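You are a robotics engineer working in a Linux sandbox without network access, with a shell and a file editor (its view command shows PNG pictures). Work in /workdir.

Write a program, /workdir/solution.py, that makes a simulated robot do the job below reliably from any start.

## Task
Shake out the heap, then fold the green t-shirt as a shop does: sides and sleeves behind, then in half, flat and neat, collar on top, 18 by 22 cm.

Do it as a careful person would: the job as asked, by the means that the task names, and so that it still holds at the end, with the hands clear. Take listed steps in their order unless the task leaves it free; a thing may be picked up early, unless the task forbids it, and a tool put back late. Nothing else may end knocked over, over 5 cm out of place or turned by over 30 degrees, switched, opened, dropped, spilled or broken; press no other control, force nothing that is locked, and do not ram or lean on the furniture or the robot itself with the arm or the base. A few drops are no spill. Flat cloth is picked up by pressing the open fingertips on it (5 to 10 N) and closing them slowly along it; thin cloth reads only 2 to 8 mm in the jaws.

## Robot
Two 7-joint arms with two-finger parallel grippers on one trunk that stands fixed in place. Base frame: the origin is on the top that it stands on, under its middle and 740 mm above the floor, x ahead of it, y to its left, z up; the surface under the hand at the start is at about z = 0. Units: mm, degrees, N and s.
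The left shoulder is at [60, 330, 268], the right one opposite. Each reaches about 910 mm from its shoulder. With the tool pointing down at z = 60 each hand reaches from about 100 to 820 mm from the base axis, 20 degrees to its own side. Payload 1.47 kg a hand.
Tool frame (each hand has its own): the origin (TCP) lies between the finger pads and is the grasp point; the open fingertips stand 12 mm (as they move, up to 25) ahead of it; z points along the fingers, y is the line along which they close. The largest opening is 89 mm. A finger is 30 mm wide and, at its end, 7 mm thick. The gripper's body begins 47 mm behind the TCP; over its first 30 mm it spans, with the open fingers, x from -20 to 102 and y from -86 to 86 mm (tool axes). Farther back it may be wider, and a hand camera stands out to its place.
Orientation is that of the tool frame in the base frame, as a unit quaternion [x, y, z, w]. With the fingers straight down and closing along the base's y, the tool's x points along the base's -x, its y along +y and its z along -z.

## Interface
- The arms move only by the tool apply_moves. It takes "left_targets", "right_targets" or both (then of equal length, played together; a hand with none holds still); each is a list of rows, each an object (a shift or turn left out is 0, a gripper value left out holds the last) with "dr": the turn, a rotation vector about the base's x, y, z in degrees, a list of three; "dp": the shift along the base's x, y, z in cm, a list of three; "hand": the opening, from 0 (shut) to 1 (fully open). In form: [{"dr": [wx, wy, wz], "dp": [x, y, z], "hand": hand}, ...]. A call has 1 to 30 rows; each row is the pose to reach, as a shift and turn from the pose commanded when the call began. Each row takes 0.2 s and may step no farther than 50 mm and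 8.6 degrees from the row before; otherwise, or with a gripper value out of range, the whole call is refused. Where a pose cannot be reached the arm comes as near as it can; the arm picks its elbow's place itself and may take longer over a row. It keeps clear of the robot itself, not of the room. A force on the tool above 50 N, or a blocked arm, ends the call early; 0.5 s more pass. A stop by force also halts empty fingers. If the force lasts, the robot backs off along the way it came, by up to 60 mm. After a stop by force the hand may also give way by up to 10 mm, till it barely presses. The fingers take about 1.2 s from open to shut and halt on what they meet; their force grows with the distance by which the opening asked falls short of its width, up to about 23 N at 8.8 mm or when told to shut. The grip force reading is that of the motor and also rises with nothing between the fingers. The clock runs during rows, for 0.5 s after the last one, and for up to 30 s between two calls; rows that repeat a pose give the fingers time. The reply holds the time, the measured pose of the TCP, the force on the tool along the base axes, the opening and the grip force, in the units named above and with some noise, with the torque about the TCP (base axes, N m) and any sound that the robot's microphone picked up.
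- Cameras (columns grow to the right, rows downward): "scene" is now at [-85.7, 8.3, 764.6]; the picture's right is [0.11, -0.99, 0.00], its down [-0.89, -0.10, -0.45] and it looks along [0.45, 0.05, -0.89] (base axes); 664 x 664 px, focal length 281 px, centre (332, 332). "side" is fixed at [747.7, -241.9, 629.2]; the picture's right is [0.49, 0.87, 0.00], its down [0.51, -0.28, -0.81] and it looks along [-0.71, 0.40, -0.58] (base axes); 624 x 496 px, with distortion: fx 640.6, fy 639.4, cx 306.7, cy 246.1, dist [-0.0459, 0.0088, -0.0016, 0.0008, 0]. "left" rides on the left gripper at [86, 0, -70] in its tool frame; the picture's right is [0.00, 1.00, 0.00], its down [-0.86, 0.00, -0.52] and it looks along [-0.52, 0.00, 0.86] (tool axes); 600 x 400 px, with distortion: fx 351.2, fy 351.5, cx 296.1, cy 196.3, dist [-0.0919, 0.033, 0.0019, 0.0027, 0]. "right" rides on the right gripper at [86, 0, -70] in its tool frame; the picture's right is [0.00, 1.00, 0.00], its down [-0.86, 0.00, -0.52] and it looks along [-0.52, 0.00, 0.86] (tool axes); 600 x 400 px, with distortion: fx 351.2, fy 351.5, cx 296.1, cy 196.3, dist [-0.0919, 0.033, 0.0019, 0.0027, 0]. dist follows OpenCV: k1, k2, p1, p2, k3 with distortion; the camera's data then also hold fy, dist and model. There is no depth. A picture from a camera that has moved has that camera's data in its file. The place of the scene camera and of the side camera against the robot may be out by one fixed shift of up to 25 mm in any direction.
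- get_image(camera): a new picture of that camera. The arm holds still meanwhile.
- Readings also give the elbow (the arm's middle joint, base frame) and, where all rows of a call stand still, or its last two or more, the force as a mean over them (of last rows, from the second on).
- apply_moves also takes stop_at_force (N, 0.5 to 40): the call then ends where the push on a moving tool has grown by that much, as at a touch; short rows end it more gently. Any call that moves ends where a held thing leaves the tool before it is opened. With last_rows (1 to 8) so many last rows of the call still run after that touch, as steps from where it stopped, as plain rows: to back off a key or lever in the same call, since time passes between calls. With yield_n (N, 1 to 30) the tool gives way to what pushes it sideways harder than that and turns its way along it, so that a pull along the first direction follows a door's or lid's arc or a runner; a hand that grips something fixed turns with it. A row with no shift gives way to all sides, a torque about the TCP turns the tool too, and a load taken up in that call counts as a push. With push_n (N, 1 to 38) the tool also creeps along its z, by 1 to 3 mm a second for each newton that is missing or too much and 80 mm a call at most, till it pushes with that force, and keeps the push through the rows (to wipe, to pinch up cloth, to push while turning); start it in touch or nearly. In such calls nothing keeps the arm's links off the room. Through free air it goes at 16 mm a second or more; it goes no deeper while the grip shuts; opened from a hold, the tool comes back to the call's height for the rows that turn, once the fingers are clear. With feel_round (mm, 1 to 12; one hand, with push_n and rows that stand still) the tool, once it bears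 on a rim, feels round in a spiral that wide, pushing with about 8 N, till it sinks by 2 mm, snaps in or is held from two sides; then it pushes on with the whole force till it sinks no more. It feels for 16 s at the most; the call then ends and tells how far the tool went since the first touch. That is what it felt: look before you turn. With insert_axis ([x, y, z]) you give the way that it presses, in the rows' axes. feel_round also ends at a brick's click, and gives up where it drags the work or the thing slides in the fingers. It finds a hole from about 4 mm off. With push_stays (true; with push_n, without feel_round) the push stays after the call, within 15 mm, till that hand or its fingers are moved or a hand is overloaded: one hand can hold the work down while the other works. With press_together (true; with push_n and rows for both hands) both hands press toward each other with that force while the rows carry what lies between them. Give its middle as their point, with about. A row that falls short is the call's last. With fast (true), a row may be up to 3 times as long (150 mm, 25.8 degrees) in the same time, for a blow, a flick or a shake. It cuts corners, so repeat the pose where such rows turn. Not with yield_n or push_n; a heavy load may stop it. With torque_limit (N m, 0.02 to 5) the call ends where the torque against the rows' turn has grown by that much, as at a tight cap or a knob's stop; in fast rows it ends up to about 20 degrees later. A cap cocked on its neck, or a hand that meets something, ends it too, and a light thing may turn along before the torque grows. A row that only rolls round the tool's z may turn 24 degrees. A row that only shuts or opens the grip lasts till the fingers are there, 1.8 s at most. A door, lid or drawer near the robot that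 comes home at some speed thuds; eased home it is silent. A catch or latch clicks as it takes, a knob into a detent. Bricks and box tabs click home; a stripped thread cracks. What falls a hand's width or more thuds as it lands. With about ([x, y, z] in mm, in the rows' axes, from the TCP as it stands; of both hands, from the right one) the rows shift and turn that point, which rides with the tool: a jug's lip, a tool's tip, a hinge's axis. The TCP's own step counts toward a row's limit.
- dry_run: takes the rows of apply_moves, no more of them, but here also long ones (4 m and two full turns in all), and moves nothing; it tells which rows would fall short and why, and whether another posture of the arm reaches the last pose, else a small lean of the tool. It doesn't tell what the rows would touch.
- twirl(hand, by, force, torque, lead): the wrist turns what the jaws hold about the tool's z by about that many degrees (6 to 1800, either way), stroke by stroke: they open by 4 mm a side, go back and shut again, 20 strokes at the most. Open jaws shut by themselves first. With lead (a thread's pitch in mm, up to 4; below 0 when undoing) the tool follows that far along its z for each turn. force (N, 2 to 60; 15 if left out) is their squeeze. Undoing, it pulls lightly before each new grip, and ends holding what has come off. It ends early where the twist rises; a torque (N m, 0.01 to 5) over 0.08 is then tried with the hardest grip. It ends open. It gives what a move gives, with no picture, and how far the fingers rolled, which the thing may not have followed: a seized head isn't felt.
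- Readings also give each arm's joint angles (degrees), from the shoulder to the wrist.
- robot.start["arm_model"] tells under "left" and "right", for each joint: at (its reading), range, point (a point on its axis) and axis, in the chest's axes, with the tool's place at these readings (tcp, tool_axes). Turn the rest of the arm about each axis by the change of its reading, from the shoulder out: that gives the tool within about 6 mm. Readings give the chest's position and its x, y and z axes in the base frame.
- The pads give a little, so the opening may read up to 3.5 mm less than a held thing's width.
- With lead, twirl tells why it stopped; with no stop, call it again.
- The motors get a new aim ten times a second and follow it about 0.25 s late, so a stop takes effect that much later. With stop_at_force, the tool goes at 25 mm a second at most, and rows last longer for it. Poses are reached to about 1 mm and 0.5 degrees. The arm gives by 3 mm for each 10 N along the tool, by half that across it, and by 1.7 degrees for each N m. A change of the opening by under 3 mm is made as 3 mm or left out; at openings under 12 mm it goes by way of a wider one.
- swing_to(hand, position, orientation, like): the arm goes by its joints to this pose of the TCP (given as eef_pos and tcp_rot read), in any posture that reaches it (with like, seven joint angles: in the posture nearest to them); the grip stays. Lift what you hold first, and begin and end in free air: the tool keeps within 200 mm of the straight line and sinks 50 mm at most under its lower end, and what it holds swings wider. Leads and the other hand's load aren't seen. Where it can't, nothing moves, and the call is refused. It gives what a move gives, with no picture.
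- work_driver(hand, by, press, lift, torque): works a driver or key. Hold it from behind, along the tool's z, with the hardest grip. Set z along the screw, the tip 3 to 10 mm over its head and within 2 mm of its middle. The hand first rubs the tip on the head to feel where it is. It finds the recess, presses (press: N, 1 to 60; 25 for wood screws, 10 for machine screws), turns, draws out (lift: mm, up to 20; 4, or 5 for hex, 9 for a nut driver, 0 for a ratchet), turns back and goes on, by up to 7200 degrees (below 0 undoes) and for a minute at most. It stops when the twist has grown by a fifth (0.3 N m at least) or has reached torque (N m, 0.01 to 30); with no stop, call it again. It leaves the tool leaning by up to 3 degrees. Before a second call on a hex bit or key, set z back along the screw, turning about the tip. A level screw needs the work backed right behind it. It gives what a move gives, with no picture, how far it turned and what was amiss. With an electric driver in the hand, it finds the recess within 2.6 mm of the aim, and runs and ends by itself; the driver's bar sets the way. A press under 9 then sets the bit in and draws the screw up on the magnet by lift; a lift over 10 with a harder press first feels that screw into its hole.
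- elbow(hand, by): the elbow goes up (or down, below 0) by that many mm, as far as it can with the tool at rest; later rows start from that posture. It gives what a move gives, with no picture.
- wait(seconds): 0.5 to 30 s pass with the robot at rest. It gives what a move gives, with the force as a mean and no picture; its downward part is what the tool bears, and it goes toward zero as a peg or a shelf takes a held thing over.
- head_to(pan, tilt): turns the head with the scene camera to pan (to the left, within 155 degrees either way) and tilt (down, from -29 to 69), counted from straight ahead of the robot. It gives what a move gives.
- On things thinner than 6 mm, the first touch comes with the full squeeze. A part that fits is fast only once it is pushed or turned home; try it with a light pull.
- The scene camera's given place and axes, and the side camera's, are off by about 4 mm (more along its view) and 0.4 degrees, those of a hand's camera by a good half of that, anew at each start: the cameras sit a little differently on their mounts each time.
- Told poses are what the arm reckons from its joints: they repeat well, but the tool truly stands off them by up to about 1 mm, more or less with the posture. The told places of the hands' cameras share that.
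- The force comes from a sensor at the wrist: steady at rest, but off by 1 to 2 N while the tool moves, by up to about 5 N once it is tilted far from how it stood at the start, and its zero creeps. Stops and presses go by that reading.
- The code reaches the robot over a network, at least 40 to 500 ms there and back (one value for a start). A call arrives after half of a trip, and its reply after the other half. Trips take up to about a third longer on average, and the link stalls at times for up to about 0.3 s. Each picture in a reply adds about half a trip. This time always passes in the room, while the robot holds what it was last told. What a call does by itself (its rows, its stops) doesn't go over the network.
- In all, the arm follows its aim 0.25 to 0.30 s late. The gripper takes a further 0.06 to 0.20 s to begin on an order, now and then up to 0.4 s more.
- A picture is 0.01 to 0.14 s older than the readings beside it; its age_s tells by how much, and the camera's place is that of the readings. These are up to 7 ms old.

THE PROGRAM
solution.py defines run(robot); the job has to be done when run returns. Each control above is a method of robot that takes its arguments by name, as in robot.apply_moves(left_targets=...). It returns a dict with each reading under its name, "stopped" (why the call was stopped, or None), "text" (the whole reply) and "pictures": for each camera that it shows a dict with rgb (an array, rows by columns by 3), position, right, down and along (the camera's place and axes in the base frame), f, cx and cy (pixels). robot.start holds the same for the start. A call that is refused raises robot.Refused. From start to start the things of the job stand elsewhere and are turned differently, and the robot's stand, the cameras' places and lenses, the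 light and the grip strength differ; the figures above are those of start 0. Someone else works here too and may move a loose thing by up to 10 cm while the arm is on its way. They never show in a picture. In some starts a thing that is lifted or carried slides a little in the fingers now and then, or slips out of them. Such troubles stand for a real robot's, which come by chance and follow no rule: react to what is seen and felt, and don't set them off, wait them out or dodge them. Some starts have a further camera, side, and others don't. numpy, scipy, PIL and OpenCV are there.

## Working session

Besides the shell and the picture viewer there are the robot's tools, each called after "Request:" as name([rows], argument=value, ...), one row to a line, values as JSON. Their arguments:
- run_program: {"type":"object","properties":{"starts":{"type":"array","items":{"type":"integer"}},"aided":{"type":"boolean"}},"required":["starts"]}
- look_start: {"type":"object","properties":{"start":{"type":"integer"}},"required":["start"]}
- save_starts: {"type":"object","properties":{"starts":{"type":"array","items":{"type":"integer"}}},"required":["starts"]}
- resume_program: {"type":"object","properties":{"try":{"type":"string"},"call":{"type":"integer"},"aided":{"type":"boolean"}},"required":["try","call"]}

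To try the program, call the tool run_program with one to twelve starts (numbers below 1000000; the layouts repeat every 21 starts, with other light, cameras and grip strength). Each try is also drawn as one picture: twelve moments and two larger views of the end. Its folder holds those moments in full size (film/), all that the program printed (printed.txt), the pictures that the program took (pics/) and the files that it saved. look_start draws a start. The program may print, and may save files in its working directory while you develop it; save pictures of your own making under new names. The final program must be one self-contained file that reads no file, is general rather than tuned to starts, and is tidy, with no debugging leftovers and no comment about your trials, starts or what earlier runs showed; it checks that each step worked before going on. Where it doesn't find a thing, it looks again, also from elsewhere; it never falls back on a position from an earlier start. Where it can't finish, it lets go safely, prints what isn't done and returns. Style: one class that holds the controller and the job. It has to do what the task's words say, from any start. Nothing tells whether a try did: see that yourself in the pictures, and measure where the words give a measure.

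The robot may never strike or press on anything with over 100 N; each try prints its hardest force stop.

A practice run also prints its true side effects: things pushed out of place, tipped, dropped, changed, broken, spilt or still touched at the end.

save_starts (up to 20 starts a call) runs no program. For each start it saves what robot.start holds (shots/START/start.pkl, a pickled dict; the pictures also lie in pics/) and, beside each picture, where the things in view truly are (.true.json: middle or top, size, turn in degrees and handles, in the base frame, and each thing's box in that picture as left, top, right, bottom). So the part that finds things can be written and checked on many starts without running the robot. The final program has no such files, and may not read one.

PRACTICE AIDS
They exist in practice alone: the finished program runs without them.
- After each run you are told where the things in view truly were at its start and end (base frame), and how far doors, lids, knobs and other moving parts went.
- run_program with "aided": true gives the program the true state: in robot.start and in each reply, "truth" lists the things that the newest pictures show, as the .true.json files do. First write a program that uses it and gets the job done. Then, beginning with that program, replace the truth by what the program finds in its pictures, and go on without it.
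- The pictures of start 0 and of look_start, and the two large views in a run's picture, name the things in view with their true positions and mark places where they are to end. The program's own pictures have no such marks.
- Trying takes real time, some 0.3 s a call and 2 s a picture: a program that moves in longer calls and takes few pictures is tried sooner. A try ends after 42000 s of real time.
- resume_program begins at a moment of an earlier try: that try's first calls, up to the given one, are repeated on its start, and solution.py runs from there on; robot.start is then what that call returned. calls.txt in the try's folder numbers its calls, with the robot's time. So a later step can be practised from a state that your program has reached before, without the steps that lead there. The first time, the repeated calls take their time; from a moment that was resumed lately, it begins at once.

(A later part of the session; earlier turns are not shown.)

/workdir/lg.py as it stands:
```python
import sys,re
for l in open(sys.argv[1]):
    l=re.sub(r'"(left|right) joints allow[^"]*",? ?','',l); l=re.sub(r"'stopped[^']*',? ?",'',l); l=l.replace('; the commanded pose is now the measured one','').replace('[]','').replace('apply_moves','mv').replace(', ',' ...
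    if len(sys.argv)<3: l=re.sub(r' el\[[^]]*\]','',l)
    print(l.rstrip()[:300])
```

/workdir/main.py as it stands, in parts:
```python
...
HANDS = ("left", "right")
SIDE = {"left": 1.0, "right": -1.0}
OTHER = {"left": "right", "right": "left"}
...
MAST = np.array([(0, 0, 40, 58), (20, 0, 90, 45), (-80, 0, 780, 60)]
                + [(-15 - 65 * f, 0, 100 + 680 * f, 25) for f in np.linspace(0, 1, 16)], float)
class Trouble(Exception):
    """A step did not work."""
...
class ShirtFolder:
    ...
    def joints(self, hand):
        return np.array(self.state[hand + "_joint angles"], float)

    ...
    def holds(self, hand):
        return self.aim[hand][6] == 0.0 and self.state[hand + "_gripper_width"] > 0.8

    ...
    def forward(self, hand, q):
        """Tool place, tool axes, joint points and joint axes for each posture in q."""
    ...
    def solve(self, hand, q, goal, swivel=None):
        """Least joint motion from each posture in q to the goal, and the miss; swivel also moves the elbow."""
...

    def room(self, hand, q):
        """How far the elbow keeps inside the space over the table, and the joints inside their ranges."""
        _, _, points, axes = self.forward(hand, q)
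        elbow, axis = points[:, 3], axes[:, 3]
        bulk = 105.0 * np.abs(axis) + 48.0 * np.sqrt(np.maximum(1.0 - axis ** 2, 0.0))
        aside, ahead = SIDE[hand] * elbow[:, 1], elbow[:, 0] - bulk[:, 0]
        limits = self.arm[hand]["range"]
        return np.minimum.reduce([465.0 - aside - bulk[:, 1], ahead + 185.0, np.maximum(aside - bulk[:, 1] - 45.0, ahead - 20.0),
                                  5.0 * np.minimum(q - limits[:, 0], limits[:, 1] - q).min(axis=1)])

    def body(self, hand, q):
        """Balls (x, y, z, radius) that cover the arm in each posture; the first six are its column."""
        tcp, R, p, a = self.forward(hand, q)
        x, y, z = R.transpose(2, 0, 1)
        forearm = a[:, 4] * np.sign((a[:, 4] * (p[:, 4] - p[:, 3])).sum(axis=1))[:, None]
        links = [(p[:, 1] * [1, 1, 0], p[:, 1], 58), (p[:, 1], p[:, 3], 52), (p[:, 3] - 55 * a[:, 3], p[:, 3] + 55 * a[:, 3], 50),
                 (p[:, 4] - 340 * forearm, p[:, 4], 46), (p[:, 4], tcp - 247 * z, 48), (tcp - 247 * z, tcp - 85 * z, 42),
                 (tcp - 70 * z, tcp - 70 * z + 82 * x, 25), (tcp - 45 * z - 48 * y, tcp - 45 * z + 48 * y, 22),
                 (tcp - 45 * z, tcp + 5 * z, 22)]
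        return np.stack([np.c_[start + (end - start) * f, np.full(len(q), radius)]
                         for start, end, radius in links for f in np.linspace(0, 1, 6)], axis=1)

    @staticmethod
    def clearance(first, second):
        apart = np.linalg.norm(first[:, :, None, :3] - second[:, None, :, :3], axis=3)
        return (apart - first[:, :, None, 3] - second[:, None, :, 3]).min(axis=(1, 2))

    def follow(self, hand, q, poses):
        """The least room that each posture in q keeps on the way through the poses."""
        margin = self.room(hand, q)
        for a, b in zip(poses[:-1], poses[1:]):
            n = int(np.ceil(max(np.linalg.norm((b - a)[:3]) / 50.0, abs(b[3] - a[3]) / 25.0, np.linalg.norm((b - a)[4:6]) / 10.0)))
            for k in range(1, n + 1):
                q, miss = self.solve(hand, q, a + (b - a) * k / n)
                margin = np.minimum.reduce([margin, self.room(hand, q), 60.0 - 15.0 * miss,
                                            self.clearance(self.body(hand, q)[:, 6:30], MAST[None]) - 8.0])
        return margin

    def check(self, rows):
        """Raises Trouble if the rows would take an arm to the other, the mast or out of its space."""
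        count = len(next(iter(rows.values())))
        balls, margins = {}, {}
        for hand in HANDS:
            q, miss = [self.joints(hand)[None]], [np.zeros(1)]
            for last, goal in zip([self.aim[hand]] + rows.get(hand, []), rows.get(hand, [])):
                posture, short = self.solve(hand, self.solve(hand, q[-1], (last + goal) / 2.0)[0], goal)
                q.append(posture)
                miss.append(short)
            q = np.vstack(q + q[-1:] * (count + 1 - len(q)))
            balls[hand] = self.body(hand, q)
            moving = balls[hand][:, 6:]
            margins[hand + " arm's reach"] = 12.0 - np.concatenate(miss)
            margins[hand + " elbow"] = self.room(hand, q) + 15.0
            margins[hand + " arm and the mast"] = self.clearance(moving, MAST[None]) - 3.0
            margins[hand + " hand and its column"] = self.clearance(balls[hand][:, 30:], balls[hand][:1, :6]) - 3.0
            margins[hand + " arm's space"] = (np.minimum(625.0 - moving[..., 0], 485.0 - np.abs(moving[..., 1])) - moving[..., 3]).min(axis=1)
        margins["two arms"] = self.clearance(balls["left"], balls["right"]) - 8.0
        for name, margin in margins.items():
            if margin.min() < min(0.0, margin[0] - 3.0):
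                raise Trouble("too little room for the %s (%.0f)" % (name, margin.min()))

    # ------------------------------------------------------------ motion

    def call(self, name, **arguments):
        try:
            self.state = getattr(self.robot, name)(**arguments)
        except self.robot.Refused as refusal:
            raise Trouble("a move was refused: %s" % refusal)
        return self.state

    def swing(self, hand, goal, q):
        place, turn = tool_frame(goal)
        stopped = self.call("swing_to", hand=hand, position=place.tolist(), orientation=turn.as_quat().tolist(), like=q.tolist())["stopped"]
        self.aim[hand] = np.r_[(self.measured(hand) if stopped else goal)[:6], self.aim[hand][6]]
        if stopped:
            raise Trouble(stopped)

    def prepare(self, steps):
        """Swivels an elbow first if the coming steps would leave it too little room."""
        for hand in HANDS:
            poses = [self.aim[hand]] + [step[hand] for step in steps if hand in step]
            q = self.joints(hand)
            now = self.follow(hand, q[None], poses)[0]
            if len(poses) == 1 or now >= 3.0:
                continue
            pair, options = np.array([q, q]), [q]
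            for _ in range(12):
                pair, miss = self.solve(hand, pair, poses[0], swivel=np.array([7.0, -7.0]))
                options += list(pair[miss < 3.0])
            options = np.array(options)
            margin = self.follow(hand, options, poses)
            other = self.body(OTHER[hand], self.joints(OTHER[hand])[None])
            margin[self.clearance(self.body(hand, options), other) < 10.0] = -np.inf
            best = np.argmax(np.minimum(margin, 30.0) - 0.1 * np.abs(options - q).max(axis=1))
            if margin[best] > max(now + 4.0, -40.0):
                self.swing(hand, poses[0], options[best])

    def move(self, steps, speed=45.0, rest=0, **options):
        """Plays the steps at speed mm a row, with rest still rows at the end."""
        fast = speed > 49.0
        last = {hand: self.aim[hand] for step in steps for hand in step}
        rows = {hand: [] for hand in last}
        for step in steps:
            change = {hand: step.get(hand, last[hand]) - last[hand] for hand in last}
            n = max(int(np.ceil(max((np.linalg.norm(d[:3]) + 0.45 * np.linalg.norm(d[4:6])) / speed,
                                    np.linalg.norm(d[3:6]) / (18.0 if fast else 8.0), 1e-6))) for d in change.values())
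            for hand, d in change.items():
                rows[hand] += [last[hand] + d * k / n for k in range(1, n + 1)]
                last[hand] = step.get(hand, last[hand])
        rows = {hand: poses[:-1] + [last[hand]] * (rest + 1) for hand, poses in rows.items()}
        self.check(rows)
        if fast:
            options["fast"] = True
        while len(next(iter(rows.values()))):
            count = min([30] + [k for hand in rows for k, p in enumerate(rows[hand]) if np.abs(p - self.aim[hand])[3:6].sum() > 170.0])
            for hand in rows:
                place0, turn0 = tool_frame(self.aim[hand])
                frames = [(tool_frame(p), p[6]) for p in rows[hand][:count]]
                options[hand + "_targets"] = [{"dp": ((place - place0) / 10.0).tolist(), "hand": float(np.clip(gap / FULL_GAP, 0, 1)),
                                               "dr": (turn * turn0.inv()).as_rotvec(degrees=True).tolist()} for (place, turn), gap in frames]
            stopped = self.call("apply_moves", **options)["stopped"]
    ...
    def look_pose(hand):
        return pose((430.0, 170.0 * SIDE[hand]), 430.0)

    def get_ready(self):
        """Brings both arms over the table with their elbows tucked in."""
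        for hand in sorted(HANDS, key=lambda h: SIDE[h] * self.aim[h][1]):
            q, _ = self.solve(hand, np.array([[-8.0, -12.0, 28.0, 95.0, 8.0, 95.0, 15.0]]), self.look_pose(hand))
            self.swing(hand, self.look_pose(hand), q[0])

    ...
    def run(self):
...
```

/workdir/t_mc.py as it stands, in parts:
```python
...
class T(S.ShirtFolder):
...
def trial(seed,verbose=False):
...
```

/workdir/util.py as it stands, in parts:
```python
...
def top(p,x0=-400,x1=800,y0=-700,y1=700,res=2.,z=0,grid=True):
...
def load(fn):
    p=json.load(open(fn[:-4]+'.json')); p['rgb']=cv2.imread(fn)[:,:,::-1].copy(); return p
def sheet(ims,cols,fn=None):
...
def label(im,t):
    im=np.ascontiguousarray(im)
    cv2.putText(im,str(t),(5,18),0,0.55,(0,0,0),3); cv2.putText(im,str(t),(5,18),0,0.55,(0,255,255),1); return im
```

```bash
cd /workdir && python3 - <<'EOF'
s=open('main.py').read()
a=s.index('    def room(self, hand, q):'); b=s.index('    def body(self, hand, q):')
s=s[:a]+'''    def room(self, hand, q):
        """How far the elbow keeps inside its own space over the table, and the joints inside their ranges."""
        _, _, points, axes = self.forward(hand, q)
        elbow, axis = points[:, 3], axes[:, 3]
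        bulk = 105.0 * np.abs(axis) + 48.0 * np.sqrt(np.maximum(1.0 - axis ** 2, 0.0))
        aside, limits = SIDE[hand] * elbow[:, 1], self.arm[hand]["range"]
        return np.minimum.reduce([465.0 - aside - bulk[:, 1], elbow[:, 0] - bulk[:, 0] + 185.0, 0.25 * (aside - 175.0),
                                  5.0 * np.minimum(q - limits[:, 0], limits[:, 1] - q).min(axis=1)])

'''+s[b:]
a=s.index('    @staticmethod\n    def clearance'); b=s.index('    # ------------------------------------------------------------ motion')
s=s[:a]+'''    @staticmethod
    def clearance(first, second):
        a, b = first[..., :3], second[..., :3]
        square = (a * a).sum(axis=-1)[..., :, None] + (b * b).sum(axis=-1)[..., None, :] - 2.0 * a @ b.swapaxes(-1, -2)
        return (np.sqrt(np.maximum(square, 0.0)) - first[..., :, None, 3] - second[..., None, :, 3]).min(axis=(-1, -2))

    def follow(self, hand, q, poses):
        """Leads each posture in q through the poses; gives its balls and its margin at every one."""
        track, misses = [q], [np.zeros(len(q))]
        for last, goal in zip(poses[:-1], poses[1:]):
            q, miss = (q, misses[-1]) if (last == goal)[:6].all() else self.solve(hand, q, goal)
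            track.append(q)
            misses.append(miss)
        q = np.vstack(track)
        balls = self.body(hand, q)
        moving = balls[:, 6:]
        margin = np.minimum.reduce([
            40.0 - 3.0 * np.concatenate(misses), self.room(hand, q) + 15.0, self.clearance(moving, MAST) - 3.0,
            self.clearance(balls[:, 30:], balls[0, :6]) - 3.0,
            (np.minimum(625.0 - moving[..., 0], 485.0 - np.abs(moving[..., 1])) - moving[..., 3]).min(axis=1)])
        return balls.reshape(len(track), -1, *balls.shape[1:]), margin.reshape(len(track), -1)

    def rows(self, steps, speed, turn):
        """For each hand its poses from now on, at most speed mm and turn degrees apart."""
        rows = {hand: [self.aim[hand]] for hand in HANDS}
        for step in steps:
            change = {hand: p - rows[hand][-1] for hand, p in step.items()}
            n = max(int(np.ceil(max((np.linalg.norm(d[:3]) + 0.45 * np.linalg.norm(d[4:6])) / speed,
                                    np.linalg.norm(d[3:6]) / turn, 1e-6))) for d in change.values())
            for hand, poses in rows.items():
                poses += [step[hand] - change[hand] * (n - k) / n if hand in step else poses[-1] for k in range(1, n + 1)]
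        return rows

    def shortfall(self, steps):
        """By how much the steps would take an arm too near the other, the mast or the bounds of its space."""
        rows = self.rows(steps, 35.0, 15.0)
        (left, left_margin), (right, right_margin) = (self.follow(hand, self.joints(hand)[None], rows[hand]) for hand in HANDS)
        margins = np.hstack([left_margin, right_margin, self.clearance(left, right) - 8.0])
        return (np.minimum(0.0, margins[0] - 3.0) - margins.min(axis=0)).max()

'''+s[b:]
a=s.index('    def prepare(self, steps):'); b=s.index('        if fast:\n')
s=s[:a]+'''    def prepare(self, steps):
        """Swivels the elbows first if the coming steps would leave them too little room."""
        rows = self.rows(steps, 35.0, 15.0)
        now = {hand: self.follow(hand, self.joints(hand)[None], rows[hand]) for hand in HANDS}
        for hand in sorted(HANDS, key=lambda h: now[h][1].min()):
            other = now[OTHER[hand]][0]
            if min(now[hand][1].min(), self.clearance(now[hand][0], other).min() - 2.0) >= 16.0:
                continue
            chain, fits = [np.tile(self.joints(hand), (2, 1))], [np.ones(2, bool)]
            for _ in range(12):
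                pair, miss = self.solve(hand, chain[-1], self.aim[hand], swivel=np.array([7.0, -7.0]))
                chain.append(pair)
                fits.append(fits[-1] & (miss < 3.0))
            options = np.vstack(chain)
            balls, margin = self.follow(hand, options, rows[hand])
            margin = np.minimum(margin, self.clearance(balls, other) - 8.0)
            fits = np.concatenate(fits) & (np.minimum.accumulate(margin[0].reshape(-1, 2)).ravel() >= min(margin[0, 0] - 3.0, 0.0))
            margin = np.where(fits, margin.min(axis=0), -np.inf)
            best = np.argmax(np.minimum(margin, 40.0) - 0.08 * np.abs(options - options[0]).max(axis=1))
            if margin[best] > max(margin[0] + 5.0, -40.0):
                stride = 8 if self.aim[hand][2] < 80.0 or self.holds(hand) else 14
                for q in options[best:1:-stride][::-1]:
                    self.swing(hand, self.aim[hand], q)
                now[hand] = self.follow(hand, self.joints(hand)[None], rows[hand])

    def move(self, steps, speed=45.0, rest=0, **options):
        """Plays the steps at speed mm a row, with rest still rows at the end."""
        if self.shortfall(steps) > 0.0:
            raise Trouble("the arms have too little room for a move")
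        fast = speed > 49.0
        rows = self.rows(steps, speed, 18.0 if fast else 8.0)
        rows = {hand: poses[1:] + poses[-1:] * rest for hand, poses in rows.items() if any(hand in step for step in steps)}
'''+s[b:]
s=s.replace("            q, _ = self.solve(hand, np.array([[-8.0, -12.0, 28.0, 95.0, 8.0, 95.0, 15.0]]), self.look_pose(hand))","            q, _ = self.solve(hand, np.array([[0.0, -10.0, 20.0, 90.0, 3.0, 100.0, 20.0]]), self.look_pose(hand))")
open('main.py','w').write(s)
EOF
cat > t_dbg.py <<'EOF'
from t_mc import *
np.set_printoptions(linewidth=200,suppress=True,precision=0)
import functools; print=functools.partial(print,file=sys.stderr)
old=T.shortfall
def check(s,steps):
    v=old(s,steps)
    if v>0:
        rows=s.rows(steps,35.,15.); F={h:s.follow(h,s.joints(h)[None],rows[h]) for h in S.HANDS}
        print('mutual',s.clearance(F['left'][0],F['right'][0]).ravel())
        for h in S.HANDS:
            print(h,'q0',s.joints(h),'margin',F[h][1].ravel()); print('   elbow',F[h][0][::3,0,11,:3].astype(int).tolist()); print('   ',np.array(rows[h][::4]).astype(int).tolist())
    return v
T.shortfall=check
for k in sys.argv[1:]: trial(int(k))
EOF
cat main.py dev.py > solution.py; time (python3 t_mc.py 10 42 > /tmp/a.txt & python3 t_mc.py 60 92 > /tmp/b.txt; wait); cat /tmp/a.txt /tmp/b.txt | grep -v ' ok$'; grep -c ' ok$' /tmp/a.txt /tmp/b.txt; head -12 /tmp/a.txt
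```

```text
82 UNCAUGHT the arms have too little room for a move ['put_down', 'put_down', 'travel']
82 500.0 t 24 calls 12 {'miss': 0, 'room': 9, 'arms': 66} the arms have too little room for a move ['open_up', 'trail_from_one', 'trail_from_one', 'shake'] {'left': [450, 310, 330, 0, 0, 0, 0], 'right': [330, 70, 590, 0, -5, -35, 0]}
/tmp/a.txt:32
/tmp/b.txt:31
10 505.0 t 205 calls 88 {'miss': 2, 'room': -9, 'arms': 21} ok
11 435.0 t 146 calls 64 {'miss': 2, 'room': -8, 'arms': 24} ok
12 500.0 t 148 calls 62 {'miss': 2, 'room': -7, 'arms': 25} ok
13 505.0 t 193 calls 85 {'miss': 2, 'room': -6, 'arms': 26} ok
14 435.0 t 202 calls 89 {'miss': 2, 'room': -5, 'arms': 23} ok
15 505.0 t 202 calls 87 {'miss': 2, 'room': -7, 'arms': 25} ok
16 500.0 t 181 calls 79 {'miss': 2, 'room': -7, 'arms': 22} ok
17 500.0 t 199 calls 86 {'miss': 2, 'room': -7, 'arms': 24} ok
18 505.0 t 170 calls 74 {'miss': 2, 'room': -6, 'arms': 25} ok
19 500.0 t 173 calls 74 {'miss': 2, 'room': -6, 'arms': 24} ok
20 505.0 t 148 calls 66 {'miss': 2, 'room': -8, 'arms': 22} ok
21 455.0 t 193 calls 84 {'miss': 2, 'room': -10, 'arms': 20} ok
real	1m49.008s
user	3m29.298s
sys	0m2.206s
```

```bash
cd /workdir && python3 - <<'EOF'
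s=open('main.py').read()
s=s.replace('''        if self.shortfall(steps) > 0.0:
            raise Trouble("the arms have too little room for a move")
''','''        if self.shortfall(steps) > 0.0:
            self.prepare(steps)
            if self.shortfall(steps) > 0.0:
                raise Trouble("the arms have too little room for a move")
''')
open('main.py','w').write(s)
EOF
cat main.py dev.py > solution.py; python3 t_dbg.py 82 2>&1 | cut -c1-250; python3 - <<'EOF'
import sys; sys.path.insert(0,'/workdir')
import t_mc,cProfile,pstats
cProfile.run('t_mc.trial(12)','/tmp/p'); pstats.Stats('/tmp/p').sort_stats('cumtime').print_stats(14)
EOF
```

```text
mutual [184. 177. 175. 177. 183. 183. 177. 175. 177. 184. 184. 177. 175. 177. 183. 183. 177. 175. 177. 184. 184.]
left q0 [ -6. -17.   8. 113.   2.  83.   1.] margin [40. 40. 40. 40. 40. 40. 40. 40. 40. 40. 40. 40. 40. 40. 40. 40. 40. 40. 40. 40. 40.]
   elbow [[24, 319, 563], [24, 319, 563], [24, 319, 563], [24, 319, 563], [24, 319, 563], [24, 319, 563], [24, 319, 563]]
    [[450, 310, 330, 0, 0, 0, 0], [450, 310, 330, 0, 0, 0, 0], [450, 310, 330, 0, 0, 0, 0], [450, 310, 330, 0, 0, 0, 0], [450, 310, 330, 0, 0, 0, 0], [450, 310, 330, 0, 0, 0, 0]]
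right q0 [ -8.  55. 143.  72. -66. 108.  93.] margin [40. 27. 14.  3. -7. -7.  3. 14. 27. 40. 40. 27. 14.  3. -7. -7.  3. 15. 27. 40. 40.]
   elbow [[279, -328, 468], [324, -367, 398], [324, -367, 398], [279, -328, 468], [313, -356, 421], [333, -378, 375], [299, -343, 444]]
    [[330, 70, 590, 0, -5, -35, 0], [330, 70, 460, 0, -5, -35, 0], [330, 70, 557, 0, -5, -35, 0], [330, 70, 525, 0, -5, -35, 0], [330, 70, 492, 0, -5, -35, 0], [330, 70, 590, 0, -5, -35, 0]]
mutual [184. 163. 143. 125. 109.  96.  86. 109. 132. 155. 178. 190. 198. 208. 219. 233. 246. 262. 279. 297. 316. 336. 358. 378. 390. 403. 417. 431.]
left q0 [ -6. -17.   8. 113.   2.  83.   1.] margin [40. 40. 40. 40. 40. 40. 40. 40. 40. 40. 40. 40. 40. 40. 40. 40. 40. 40. 40. 40. 40. 40. 40. 40. 40. 40. 40. 40.]
   elbow [[24, 319, 563], [24, 319, 563], [24, 319, 563], [24, 319, 563], [24, 319, 563], [24, 319, 563], [24, 319, 563], [24, 319, 563], [24, 319, 563], [24, 319, 563]]
    [[450, 310, 330, 0, 0, 0, 0], [450, 310, 330, 0, 0, 0, 0], [450, 310, 330, 0, 0, 0, 0], [450, 310, 330, 0, 0, 0, 0], [450, 310, 330, 0, 0, 0, 0], [450, 310, 330, 0, 0, 0, 0], [450, 310, 330, 0, 0, 0, 0]]
right q0 [  6.  62. 154.  72. -83. 121.  96.] margin [  40.   40.   40.   39.   38.   37.   36.   36.   37.   37.   37.   37.   35.   24.   13.    2.   -8.  -18.  -28.  -38.  -48.  -58.  -72.  -96. -120. -140. -158. -172.]
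   elbow [[294, -283, 445], [319, -272, 402], [331, -258, 367], [348, -295, 332], [356, -331, 295], [355, -364, 258], [346, -394, 219], [326, -425, 176], [285, -491, 159], [219, -552, 151]]
    [[330, 70, 590, 0, -5, -35, 0], [323, 136, 507, 0, -8, -35, 0], [320, 131, 431, 0, -9, -31, 0], [320, 55, 360, 0, -7, -25, 0], [320, -20, 290, 0, -2, -16, 0], [320, -96, 219, 0, 4, -8, 0], [320, -172, 149, 0, 5, -2, 0]]
mutual [184. 163. 143. 125. 109.  96.  86. 109. 132. 155. 178. 190. 198. 208. 219. 233. 246. 262. 279. 297. 316. 336. 358. 378. 390. 403. 417. 431.]
left q0 [ -6. -17.   8. 113.   2.  83.   1.] margin [40. 40. 40. 40. 40. 40. 40. 40. 40. 40. 40. 40. 40. 40. 40. 40. 40. 40. 40. 40. 40. 40. 40. 40. 40. 40. 40. 40.]
   elbow [[24, 319, 563], [24, 319, 563], [24, 319, 563], [24, 319, 563], [24, 319, 563], [24, 319, 563], [24, 319, 563], [24, 319, 563], [24, 319, 563], [24, 319, 563]]
    [[450, 310, 330, 0, 0, 0, 0], [450, 310, 330, 0, 0, 0, 0], [450, 310, 330, 0, 0, 0, 0], [450, 310, 330, 0, 0, 0, 0], [450, 310, 330, 0, 0, 0, 0], [450, 310, 330, 0, 0, 0, 0], [450, 310, 330, 0, 0, 0, 0]]
right q0 [  6.  62. 154.  72. -83. 121.  96.] margin [  40.   40.   40.   39.   38.   37.   36.   36.   37.   37.   37.   37.   35.   24.   13.    2.   -8.  -18.  -28.  -38.  -48.  -58.  -72.  -96. -120. -140. -158. -172.]
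   elbow [[294, -283, 445], [319, -272, 402], [331, -258, 367], [348, -295, 332], [356, -331, 295], [355, -364, 258], [346, -394, 219], [326, -425, 176], [285, -491, 159], [219, -552, 151]]
    [[330, 70, 590, 0, -5, -35, 0], [323, 136, 507, 0, -8, -35, 0], [320, 131, 431, 0, -9, -31, 0], [320, 55, 360, 0, -7, -25, 0], [320, -20, 290, 0, -2, -16, 0], [320, -96, 219, 0, 4, -8, 0], [320, -172, 149, 0, 5, -2, 0]]
mutual [184. 185. 183. 181. 179. 176. 173. 169. 166. 162. 160. 157. 156. 154. 154. 154. 152. 152. 151. 150. 145. 139. 136. 133. 130. 135. 137. 136. 138. 140. 143.]
left q0 [ -6. -17.   8. 113.   2.  83.   1.] margin [40. 37. 37. 37. 37. 37. 38. 38. 38. 38. 39. 39. 39. 39. 39. 39. 39. 39. 39. 39. 39. 39. 39. 39. 39. 38. 38. 38. 37. 40. 40.]
   elbow [[24, 319, 563], [0, 315, 559], [-14, 313, 555], [-18, 311, 554], [-21, 311, 553], [-20, 311, 553], [-14, 310, 555], [-3, 308, 557], [14, 305, 561], [39, 302, 563], [72, 300, 563]]
    [[450, 310, 330, 0, 0, 0, 0], [410, 225, 330, 0, 0, 0, 0], [370, 141, 330, 0, 0, 0, 0], [360, 120, 291, 0, 0, 0, 0], [360, 120, 240, 0, 0, 0, 0], [360, 120, 188, 0, 0, 0, 0], [360, 120, 137, 0, 0, 0, 0], [360, 120, 85, 0, 0, 0, 0]]
right q0 [  6.  62. 154.  72. -83. 121.  96.] margin [  40.   40.   40.   35.   35.   35.   35.   40.   40.   40.   38.   40.   40.   40.   40.   40.   40.   40.   40.   40.   40.   40.   40.   36.   15.  -63.  -46.  -45.  -68.  -88. -105.]
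   elbow [[294, -283, 445], [264, -289, 480], [231, -290, 508], [200, -288, 526], [290, -296, 453], [332, -304, 385], [354, -310, 311], [356, -318, 236], [340, -328, 168], [322, -417, 157], [279, -488, 143]]
    [[330, 70, 590, 0, -5, -35, 0], [290, -14, 590, 0, -2, -19, 0], [250, -98, 590, 0, 0, -3, 0], [240, -120, 514, 0, 0, 0, 0], [240, -120, 413, 0, 4, 2, 0], [240, -120, 312, 0, 13, 6, 0], [240, -120, 211, 0, 14, 6, 0], [240, -120, 110, 0, 5, 2, 0]]
mutual [184. 185. 183. 181. 179. 176. 173. 169. 166. 162. 160. 157. 156. 154. 154. 154. 152. 152. 151. 150. 145. 139. 136. 133. 130. 135. 137. 136. 138. 140. 143.]
left q0 [ -6. -17.   8. 113.   2.  83.   1.] margin [40. 37. 37. 37. 37. 37. 38. 38. 38. 38. 39. 39. 39. 39. 39. 39. 39. 39. 39. 39. 39. 39. 39. 39. 39. 38. 38. 38. 37. 40. 40.]
   elbow [[24, 319, 563], [0, 315, 559], [-14, 313, 555], [-18, 311, 554], [-21, 311, 553], [-20, 311, 553], [-14, 310, 555], [-3, 308, 557], [14, 305, 561], [39, 302, 563], [72, 300, 563]]
    [[450, 310, 330, 0, 0, 0, 0], [410, 225, 330, 0, 0, 0, 0], [370, 141, 330, 0, 0, 0, 0], [360, 120, 291, 0, 0, 0, 0], [360, 120, 240, 0, 0, 0, 0], [360, 120, 188, 0, 0, 0, 0], [360, 120, 137, 0, 0, 0, 0], [360, 120, 85, 0, 0, 0, 0]]
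right q0 [  6.  62. 154.  72. -83. 121.  96.] margin [  40.   40.   40.   35.   35.   35.   35.   40.   40.   40.   38.   40.   40.   40.   40.   40.   40.   40.   40.   40.   40.   40.   40.   36.   15.  -63.  -46.  -45.  -68.  -88. -105.]
   elbow [[294, -283, 445], [264, -289, 480], [231, -290, 508], [200, -288, 526], [290, -296, 453], [332, -304, 385], [354, -310, 311], [356, -318, 236], [340, -328, 168], [322, -417, 157], [279, -488, 143]]
    [[330, 70, 590, 0, -5, -35, 0], [290, -14, 590, 0, -2, -19, 0], [250, -98, 590, 0, 0, -3, 0], [240, -120, 514, 0, 0, 0, 0], [240, -120, 413, 0, 4, 2, 0], [240, -120, 312, 0, 13, 6, 0], [240, -120, 211, 0, 14, 6, 0], [240, -120, 110, 0, 5, 2, 0]]
82 UNCAUGHT the arms have too little room for a move ['put_down', 'put_down', 'travel']
82 500.0 t 29 calls 14 {'miss': 1, 'room': 9, 'arms': 66} the arms have too little room for a move ['open_up', 'trail_from_one', 'trail_from_one', 'travel'] {'left': [450, 310, 330, 0, 0, 0, 0], 'right': [330, 70, 590, 0, -5, -35, 0]}
12 500.0 t 148 calls 62 {'miss': 2, 'room': -7, 'arms': 25} ok
Tue Dec 29 17:10:56 2026    /tmp/p

         3986277 function calls (3984925 primitive calls) in 4.257 seconds

   Ordered by: cumulative time
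   List reduced from 523 to 14 due to restriction <14>

   ncalls  tottime  percall  cumtime  percall filename:lineno(function)
        1    0.000    0.000    4.260    4.260 {built-in method builtins.exec}
        1    0.000    0.000    4.260    4.260 <string>:1(<module>)
        1    0.000    0.000    4.260    4.260 /workdir/t_mc.py:48(trial)
        1    0.000    0.000    4.255    4.255 /workdir/solution.py:754(run)
       56    0.018    0.000    2.860    0.051 /workdir/solution.py:246(move)
       24    0.001    0.000    2.292    0.096 /workdir/solution.py:293(travel)
     3502    0.395    0.000    2.270    0.001 /workdir/solution.py:124(solve)
        1    0.001    0.001    2.025    2.025 /workdir/solution.py:737(fold)
       62    0.001    0.000    2.012    0.032 /workdir/solution.py:207(call)
       57    0.063    0.001    2.005    0.035 /workdir/fakebot.py:23(apply_moves)
      184    0.017    0.000    1.762    0.010 /workdir/solution.py:171(follow)
        1    0.000    0.000    1.520    1.520 /workdir/solution.py:591(open_up)
        6    0.001    0.000    1.380    0.230 /workdir/solution.py:326(pinch)
       31    0.005    0.000    1.251    0.040 /workdir/solution.py:221(prepare)
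```

```bash
cd /workdir && python3 - <<'EOF'
s=open('main.py').read()
s=s.replace('''0.25 * (aside - 175.0),
                                  5.0''','''0.25 * (aside - 165.0),
                                  0.25 * (elbow[:, 2] - 440.0), 5.0''')
open('main.py','w').write(s)
EOF
cat main.py dev.py > solution.py; time (python3 t_mc.py 80 110 > /tmp/a.txt & python3 t_mc.py 110 140 > /tmp/b.txt; wait); cat /tmp/a.txt /tmp/b.txt | grep -v ' ok$'; grep -c ' ok$' /tmp/a.txt /tmp/b.txt; head -5 /tmp/a.txt; python3 -c "
import solution"
```

```text
/tmp/a.txt:30
/tmp/b.txt:30
80 505.0 t 195 calls 86 {'miss': 2, 'room': -12, 'arms': 26} ok
81 435.0 t 175 calls 76 {'miss': 2, 'room': -10, 'arms': 21} ok
82 500.0 t 203 calls 88 {'miss': 2, 'room': -10, 'arms': 23} ok
83 500.0 t 145 calls 63 {'miss': 2, 'room': -11, 'arms': 20} ok
84 500.0 t 201 calls 87 {'miss': 1, 'room': -13, 'arms': 29} ok
real	1m43.279s
user	3m21.983s
sys	0m1.803s
```

```bash
cd /workdir && cat > t_room.py <<'EOF'
from t_mc import *
import fakebot,collections
W=collections.defaultdict(lambda:(99,))
oc=T.call
def call(s,name,**k):
    r=oc(s,name,**k); who=[f.name for f in traceback.extract_stack() if f.name not in('move','travel','swing','call','prepare','pinch','release')][-1]
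    for h in S.HANDS:
        q=s.joints(h)[None]; v=s.room(h,q)[0]
        if v<W[who,h][0]: W[who,h]=(round(v),s.forward(h,q)[2][0,3].round().tolist(),q[0].round().tolist(),s.aim[h].round().tolist())
    return r
T.call=call
for k in range(80,86): trial(k)
for k,v in W.items():
    if v[0]<8: print(k,v)
EOF
python3 t_room.py
```

```text
80 505.0 t 195 calls 86 {'miss': 2, 'room': -12, 'arms': 26} ok
81 435.0 t 175 calls 76 {'miss': 2, 'room': -10, 'arms': 21} ok
82 500.0 t 203 calls 88 {'miss': 2, 'room': -10, 'arms': 23} ok
83 500.0 t 145 calls 63 {'miss': 2, 'room': -11, 'arms': 20} ok
84 500.0 t 201 calls 87 {'miss': 1, 'room': -13, 'arms': 29} ok
85 500.0 t 143 calls 63 {'miss': 2, 'room': -12, 'arms': 25} ok
('get_ready', 'right') (-20, [48.0, -370.0, 563.0], [46.0, -17.0, -20.0, 120.0, -6.0, 76.0, -152.0], [429.0, -176.0, 281.0, 180.0, -0.0, 0.0, 89.0])
('withdraw', 'left') (6, [218.0, 345.0, 520.0], [-15.0, 23.0, 31.0, 122.0, 6.0, 54.0, 11.0], [450.0, 165.0, 30.0, 0.0, 20.0, 12.0, 0.0])
('pick_up', 'right') (3, [182.0, -178.0, 493.0], [42.0, 32.0, 38.0, 118.0, -31.0, 40.0, 43.0], [161.0, 171.0, 85.0, 57.0, 0.0, 0.0, 38.0])
('take_tail', 'left') (6, [218.0, 345.0, 520.0], [-15.0, 23.0, 31.0, 122.0, 6.0, 54.0, 11.0], [450.0, 165.0, 30.0, 0.0, 20.0, 12.0, 0.0])
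('trail_from_both', 'left') (6, [218.0, 345.0, 520.0], [-15.0, 23.0, 31.0, 122.0, 6.0, 54.0, 11.0], [205.0, 165.0, 417.0, -60.0, 17.0, -8.0, 0.0])
('open_up', 'left') (6, [218.0, 345.0, 520.0], [-15.0, 23.0, 31.0, 122.0, 6.0, 54.0, 11.0], [450.0, 165.0, 30.0, 0.0, 20.0, 12.0, 0.0])
('lay_out', 'left') (4, [238.0, 183.0, 456.0], [31.0, 43.0, 43.0, 37.0, -7.0, 73.0, -111.0], [380.0, 145.0, 470.0, -90.0, 0.0, 0.0, 0.0])
('lay_out', 'right') (-10, [259.0, -154.0, 402.0], [37.0, 54.0, 23.0, 65.0, -18.0, 66.0, -117.0], [465.0, 172.0, 8.0, 176.0, 2.0, 0.0, 0.0])
('fold_in_half', 'left') (-11, [250.0, 139.0, 395.0], [41.0, 55.0, 22.0, 70.0, -13.0, 63.0, 60.0], [411.0, -215.0, 7.0, -2.0, 8.0, -0.0, 38.0])
('fold_in_half', 'right') (-1, [15.0, -350.0, 562.0], [26.0, -20.0, 1.0, 166.0, 6.0, 41.0, -157.0], [310.0, -170.0, 100.0, 178.0, 8.0, -0.0, 38.0])
```

```bash
cd /workdir && python3 - <<'EOF'
s=open('main.py').read()
s=s.replace('''0.25 * (aside - 165.0),
                                  0.25 * (elbow[:, 2] - 440.0), 5.0''','''0.25 * (aside - 140.0),
                                  80.0 * (0.55 - np.abs(axis[:, 2])), 5.0''')
open('main.py','w').write(s)
EOF
cat main.py dev.py > solution.py; time (python3 t_mc.py 80 110 > /tmp/a.txt & python3 t_mc.py 10 40 > /tmp/b.txt; wait); cat /tmp/a.txt /tmp/b.txt | grep -v ' ok$'; grep -c ' ok$' /tmp/a.txt /tmp/b.txt; head -5 /tmp/a.txt; cat dev.py | tail -9
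```

```text
/tmp/a.txt:30
/tmp/b.txt:30
80 505.0 t 195 calls 86 {'miss': 2, 'room': 3, 'arms': 26} ok
81 435.0 t 175 calls 76 {'miss': 2, 'room': 0, 'arms': 19} ok
82 500.0 t 203 calls 88 {'miss': 2, 'room': 3, 'arms': 23} ok
83 500.0 t 147 calls 64 {'miss': 2, 'room': -1, 'arms': 21} ok
84 500.0 t 201 calls 87 {'miss': 1, 'room': 2, 'arms': 26} ok
        return older

def run(robot):
    n = int(os.getcwd().split("start")[-1]); f = Dev(robot)
    f.LEAN, f.RISE, f.HRISE = {0: (20, .6, .6), 3: (20, .6, .8), 15: (20, .85, .45), 12: (5, .6, .6), 14: (20, .85, .8), 9: (30, .4, .3)}.get(n, (20, .6, .6))
    try:
        f.run()
    finally:
        f.note(); print("table end", f.table_end)
real	1m43.216s
user	3m20.279s
sys	0m1.778s
```

Request:
run_program(starts=[0,3,15,12,14,9], aided=true)

```text
start 0: the program ran to its end; ended at 196 s after 84 calls; force stops 0; side effects: none; picture: runs/008_start0/film.png
truly, at the start (base frame, mm): green t-shirt middle [300.0, 16.0, 28.0], its own corners (two of the hem, then the upper outer ends) [[365.0, 7.0, 2.0], [325.0, 90.0, 2.0], [291.0, 113.0, 1.0], [355.0, -59.0, 1.0]], the middle of its top edge [199.0, 23.0, 2.0], 20% lying open
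truly, at the end (base frame, mm): green t-shirt middle [318.0, 121.0, 14.0], its own corners (two of the hem, then the upper outer ends) [[208.0, 210.0, 5.0], [406.0, 217.0, 15.0], [326.0, 175.0, 5.0], [235.0, 53.0, 45.0]], the middle of its top edge [327.0, 147.0, 23.0], 31% lying open
flat [295. 230.] [0.997 0.078] 16.0 51.0 0.0
one side [273. 221.] [1.    0.028] 11.3 46.0 edge -102
strip [297.01  27.29] [[ 1.   -0.04]
 [-0.04 -1.  ]] [247.77 419.66]
folded [308.85 136.81] [[ 1.   -0.07]
 [-0.07 -1.  ]] [260.49 194.63] 10920.0
table end 503.0

start 3: the program ran to its end; ended at 311 s after 131 calls; force stops 0; side effects: none; picture: runs/008_start3/film.png
truly, at the start (base frame, mm): green t-shirt middle [226.0, 6.0, 28.0], its own corners (two of the hem, then the upper outer ends) [[291.0, -2.0, 2.0], [249.0, 80.0, 2.0], [215.0, 101.0, 1.0], [283.0, -69.0, 1.0]], the middle of its top edge [124.0, 10.0, 2.0], 21% lying open
truly, at the end (base frame, mm): green t-shirt middle [345.0, 99.0, 13.0], its own corners (two of the hem, then the upper outer ends) [[277.0, 202.0, 9.0], [390.0, 215.0, 14.0], [413.0, 100.0, 9.0], [319.0, 123.0, 5.0]], the middle of its top edge [365.0, 195.0, 7.0], 29% lying open
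flat [311. 202.] [0.999 0.039] 3.8 28.0 0.0
one side [228. 209.] [1.    0.019] 8.6 38.0 edge -90
strip [341.88   1.22] [[ 1.    0.02]
 [ 0.02 -1.  ]] [193.5  438.16]
folded [339. 112.] [[ 1.  0.]
 [ 0. -1.]] [206. 216.] 14076.0
table end 459.0

start 15: the program ran to its end; ended at 48 s after 22 calls; force stops 0; side effects: none; picture: runs/008_start15/film.png
truly, at the start (base frame, mm): green t-shirt middle [273.0, -98.0, 28.0], its own corners (two of the hem, then the upper outer ends) [[338.0, -110.0, 2.0], [301.0, -26.0, 2.0], [268.0, -2.0, 1.0], [325.0, -176.0, 1.0]], the middle of its top edge [172.0, -87.0, 2.0], 20% lying open
truly, at the end (base frame, mm): green t-shirt middle [270.0, -98.0, 26.0], its own corners (two of the hem, then the upper outer ends) [[336.0, -108.0, 2.0], [297.0, -24.0, 2.0], [261.0, -1.0, 1.0], [325.0, -175.0, 1.0]], the middle of its top edge [176.0, -67.0, 2.0], 21% lying open
Starting again: the left hand holds no cloth
Starting again: the right hand holds no cloth
table end 457.0

start 12: the program ran to its end; ended at 310 s after 133 calls; force stops 0; side effects: none; picture: runs/008_start12/film.png
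truly, at the start (base frame, mm): green t-shirt middle [307.0, -65.0, 28.0], its own corners (two of the hem, then the upper outer ends) [[363.0, -99.0, 2.0], [357.0, -7.0, 2.0], [334.0, 27.0, 1.0], [329.0, -156.0, 1.0]], the middle of its top edge [215.0, -20.0, 2.0], 20% lying open
truly, at the end (base frame, mm): green t-shirt middle [340.0, 84.0, 14.0], its own corners (two of the hem, then the upper outer ends) [[285.0, 203.0, 19.0], [379.0, 211.0, 25.0], [362.0, 66.0, 7.0], [282.0, 53.0, 9.0]], the middle of its top edge [336.0, 172.0, 12.0], 29% lying open
Starting again: the hem does not lie free
flat [325. 193.] [1.    0.029] 5.0 31.0 0.0
one side [268. 197.] [ 1.    -0.002] 7.9 38.0 edge -94
strip [338. -13.] [[ 1.  0.]
 [ 0. -1.]] [196. 430.]
folded [337.51 103.51] [[ 1.    0.05]
 [ 0.05 -1.  ]] [201.27 214.9 ] 12272.0
table end 501.0

start 14: the program ran to its end; ended at 327 s after 142 calls; force stops 0; side effects: none; picture: runs/008_start14/film.png
truly, at the start (base frame, mm): green t-shirt middle [239.0, 95.0, 28.0], its own corners (two of the hem, then the upper outer ends) [[178.0, 121.0, 2.0], [196.0, 30.0, 2.0], [223.0, 0.0, 1.0], [205.0, 182.0, 1.0]], the middle of its top edge [335.0, 63.0, 2.0], 20% lying open
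truly, at the end (base frame, mm): green t-shirt middle [328.0, 94.0, 15.0], its own corners (two of the hem, then the upper outer ends) [[275.0, 206.0, 9.0], [363.0, 202.0, 16.0], [417.0, 91.0, 13.0], [298.0, 57.0, 14.0]], the middle of its top edge [331.0, 143.0, 12.0], 28% lying open
flat [322. 193.] [0.998 0.066] 8.5 31.0 0.0
one side [267. 199.] [0.998 0.069] 7.4 28.0 edge -92
strip [327.64   2.44] [[ 1.    0.03]
 [ 0.03 -1.  ]] [196.37 412.36]
folded [318.63 109.62] [[ 1.    0.04]
 [ 0.04 -1.  ]] [208.48 207.7 ] 9740.0
table end 507.0

start 9: the program ran to its end; ended at 306 s after 132 calls; force stops 0; side effects: none; picture: runs/008_start9/film.png
truly, at the start (base frame, mm): green t-shirt middle [185.0, 112.0, 28.0], its own corners (two of the hem, then the upper outer ends) [[134.0, 153.0, 2.0], [125.0, 62.0, 2.0], [143.0, 25.0, 1.0], [177.0, 205.0, 1.0]], the middle of its top edge [268.0, 53.0, 2.0], 21% lying open
truly, at the end (base frame, mm): green t-shirt middle [316.0, 113.0, 13.0], its own corners (two of the hem, then the upper outer ends) [[219.0, 237.0, 25.0], [410.0, 240.0, 24.0], [309.0, 115.0, 5.0], [245.0, 52.0, 9.0]], the middle of its top edge [287.0, 185.0, 10.0], 35% lying open
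flat [327. 197.] [ 0.998 -0.055] 5.9 23.0 0.0
one side [295. 206.] [ 0.998 -0.06 ] 5.7 23.0 edge -91
strip [323.  -1.] [[ 1.  0.]
 [ 0. -1.]] [218. 434.]
folded [322.46 140.01] [[ 1.   -0.01]
 [-0.01 -1.  ]] [240.99 233.93] 9524.0
table end 507.0
```

```bash
cd /workdir; ls runs/008_start3/pics | grep png | tr '\n' ' '; python3 lg.py runs/008_start15/log.txt | cut -c1-230
```

```text
000_left.png 000_right.png 000_scene.png 000_side.png 005_left.png 006_right.png 016_scene.png 020_left.png 030_scene.png 037_left.png 047_scene.png 053_left.png 064_scene.png 070_left.png 080_scene.png 086_right.png 089_left.png 090_right.png 102_scene.png 110_left.png 111_right.png 117_side.png 119_side.png 123_left.png 124_right.png 130_side.png 133_side.png 138_left.png 139_right.png 150_side.png 152_side.png 156_left.png 157_right.png 158_side.png call           swing real 8 t 4.0   l [430,170,430,0,0,0] F[0.3,-0.2,-0.1] w88.8 r [376,-326,308,-180,0,0] F[-0.1,-0.1,-0.1] w88.8
call           swing real 11 t 7.5   l [430,170,430,0,0,0] F[0.1,0.0,-0.1] w88.8 r [430,-170,430,0,0,0] F[0.2,0.1,-0.2] w88.8
call           apply real 6 t 9.7   l [430,170,430,0,0,0] F[0.3,-0.1,0.1] w0.0 r [430,-170,430,0,0,0] F[0.3,0.1,-0.1] w0.0
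   truth left [[338,-110,2],[301,-26,2],[268,-2,1],[325,-176,1]] [172.0,-87.0,2.0] 0.2 73.0
   truth right [[338,-110,2],[301,-26,2],[268,-2,1],[325,-176,1]] [172.0,-87.0,2.0] 0.2 73.0
   hem None
call           apply real 5 t 12.2   l [430,170,430,0,0,0] F[0.1,-0.3,-0.2] w0.0 r [450,-309,331,0,0,0] F[0.3,0.1,0.0] w0.0
   pinch {'left': [162.0,-123.0,0.0,-17.0,0.0,-0.0,38.0]}
call           apply real 8 t 15.3   l [163,-123,86,-17,0,0] F[-0.1,-0.2,0.1] w37.6 r [450,-309,331,0,0,0] F[0.3,0.3,0.0] w0.0
call           apply real 28 t 16.9   l [162,-123,2,-17,0,0] F[-0.1,0.0,-0.4] w37.6 r [450,-309,331,0,0,0] F[0.5,0.3,-0.2] w0.0
call           apply real 31 t 20.5   l [162,-124,2,-17,0,0] F[-0.1,-0.2,0.0] w0.0 r [450,-309,331,0,0,0] F[0.4,0.2,-0.1] w0.0
call           apply real 50 t 23.2   l [162,-123,43,-17,0,0] F[-0.1,-0.1,0.1] w45.9 r [450,-309,372,0,0,0] F[0.4,0.1,0.1] w46.5
call           apply real 25 t 26.2   l [430,170,430,0,0,0] F[-0.1,-0.2,0.0] w0.0 r [430,-170,430,0,0,0] F[0.4,0.0,-0.2] w0.0
call           apply real 4 t 27.3   l [430,170,430,0,0,0] F[-0.4,-0.4,0.0] w0.0 r [430,-171,430,0,0,0] F[0.4,0.1,-0.3] w0.0
   truth left [[338,-110,2],[300,-26,2],[264,-2,1],[325,-176,1]] [170.0,-77.0,2.0] 0.2 73.0
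   truth right [[338,-110,2],[300,-26,2],[264,-2,1],[325,-176,1]] [170.0,-77.0,2.0] 0.2 73.0
   hem None
call           apply real 8 t 29.8   l [450,309,330,0,0,0] F[-0.1,-0.3,0.0] w0.0 r [430,-170,430,0,0,0] F[0.3,-0.1,-0.3] w0.0
   pinch {'right': [161.0,-93.0,0.0,129.0,-0.0,0.0,38.0]}
call           swing real 5 t 31.1   l [450,309,330,0,0,0] F[-0.3,-0.1,-0.2] w0.0 r [430,-171,430,0,0,0] F[0.4,0.2,0.0] w0.0
call           apply real 9 t 33.8   l [450,309,330,0,0,0] F[-0.2,-0.2,-0.2] w0.0 r [160,-94,85,129,7,5] F[0.4,-0.6,-0.3] w37.6
call           apply real 31 t 35.5   l [450,309,330,0,0,0] F[-0.1,0.0,-0.1] w0.0 r [163,-91,5,129,0,0] F[1.2,-0.1,6.7] w38.0
call           apply real 108 t 39.3   l [450,309,330,0,0,0] F[-0.3,-0.3,-0.2] w0.0 r [162,-92,5,129,0,0] F[1.0,0.1,5.4] w0.0
call           apply real 102 t 43.7   l [451,310,371,0,0,0] F[-0.1,-0.4,-0.1] w45.5 r [161,-92,45,129,0,0] F[0.6,-0.2,-0.1] w45.5
call           apply real 14 t 47.4   l [430,170,430,0,0,0] F[-0.2,-0.3,-0.2] w0.0 r [430,-170,430,0,0,0] F[0.1,0.2,-0.1] w0.0
   truth side [[336,-108,2],[297,-24,2],[261,-1,1],[325,-175,1]] [176.0,-67.0,2.0] 0.21 72.0
```

View /workdir/runs/008_start3/film.png

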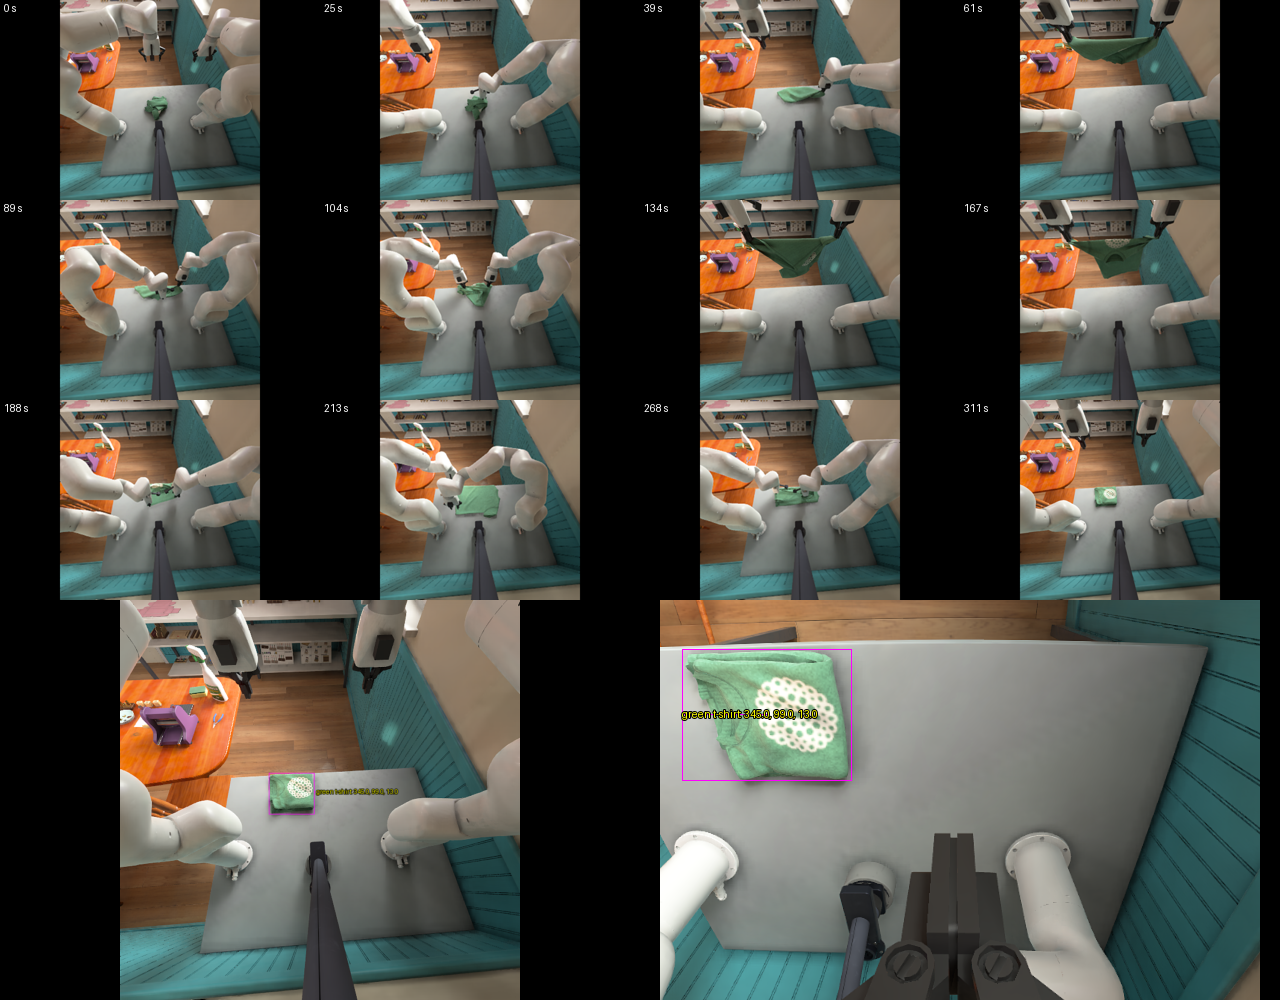

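```bash
cd /workdir && cat > stages.py <<'EOF'
import sys
from util import *
def pairs(run):
    L={int(os.path.basename(f)[:3]):f for f in glob.glob(f'runs/{run}/pics/*_left.png')}
    R={int(os.path.basename(f)[:3]):f for f in glob.glob(f'runs/{run}/pics/*_right.png')}
    return [(L[k],R[k+1]) for k in sorted(L) if k+1 in R and k]
def merged(l,r,x0=70,x1=530,y0=-290,y1=290,res=1.2,z=4,split=None):
    a=top(load(l),x0,x1,y0,y1,res,z,False); b=top(load(r),x0,x1,y0,y1,res,z,False)
    w=a.shape[1]; k=w//2 if split is None else int((y1-split)/res); a[:,k:]=b[:,k:]
    for x in range(100,x1+1,100):
        for y in range(-200,201,100): cv2.drawMarker(a,(int((y1-y)/res),int((x1-x)/res)),(0,0,255),cv2.MARKER_CROSS,5,1)
    return a
if __name__=='__main__':
    ims=[]; n=int(sys.argv[1])
    for run in sys.argv[2:]:
        P=pairs(run)[-n:]
        ims+=[label(merged(l,r,split=-30 if k==n-1 else 0),run+' '+os.path.basename(l)[:3]) for k,(l,r) in enumerate(P)]+[np.zeros((1,1,3),np.uint8)]*(n-len(P))
    sheet(ims,n,'v/a.png')
EOF
python3 stages.py 4 008_start0 008_start3 008_start12 008_start14 008_start9
```

```text
(no output)
```

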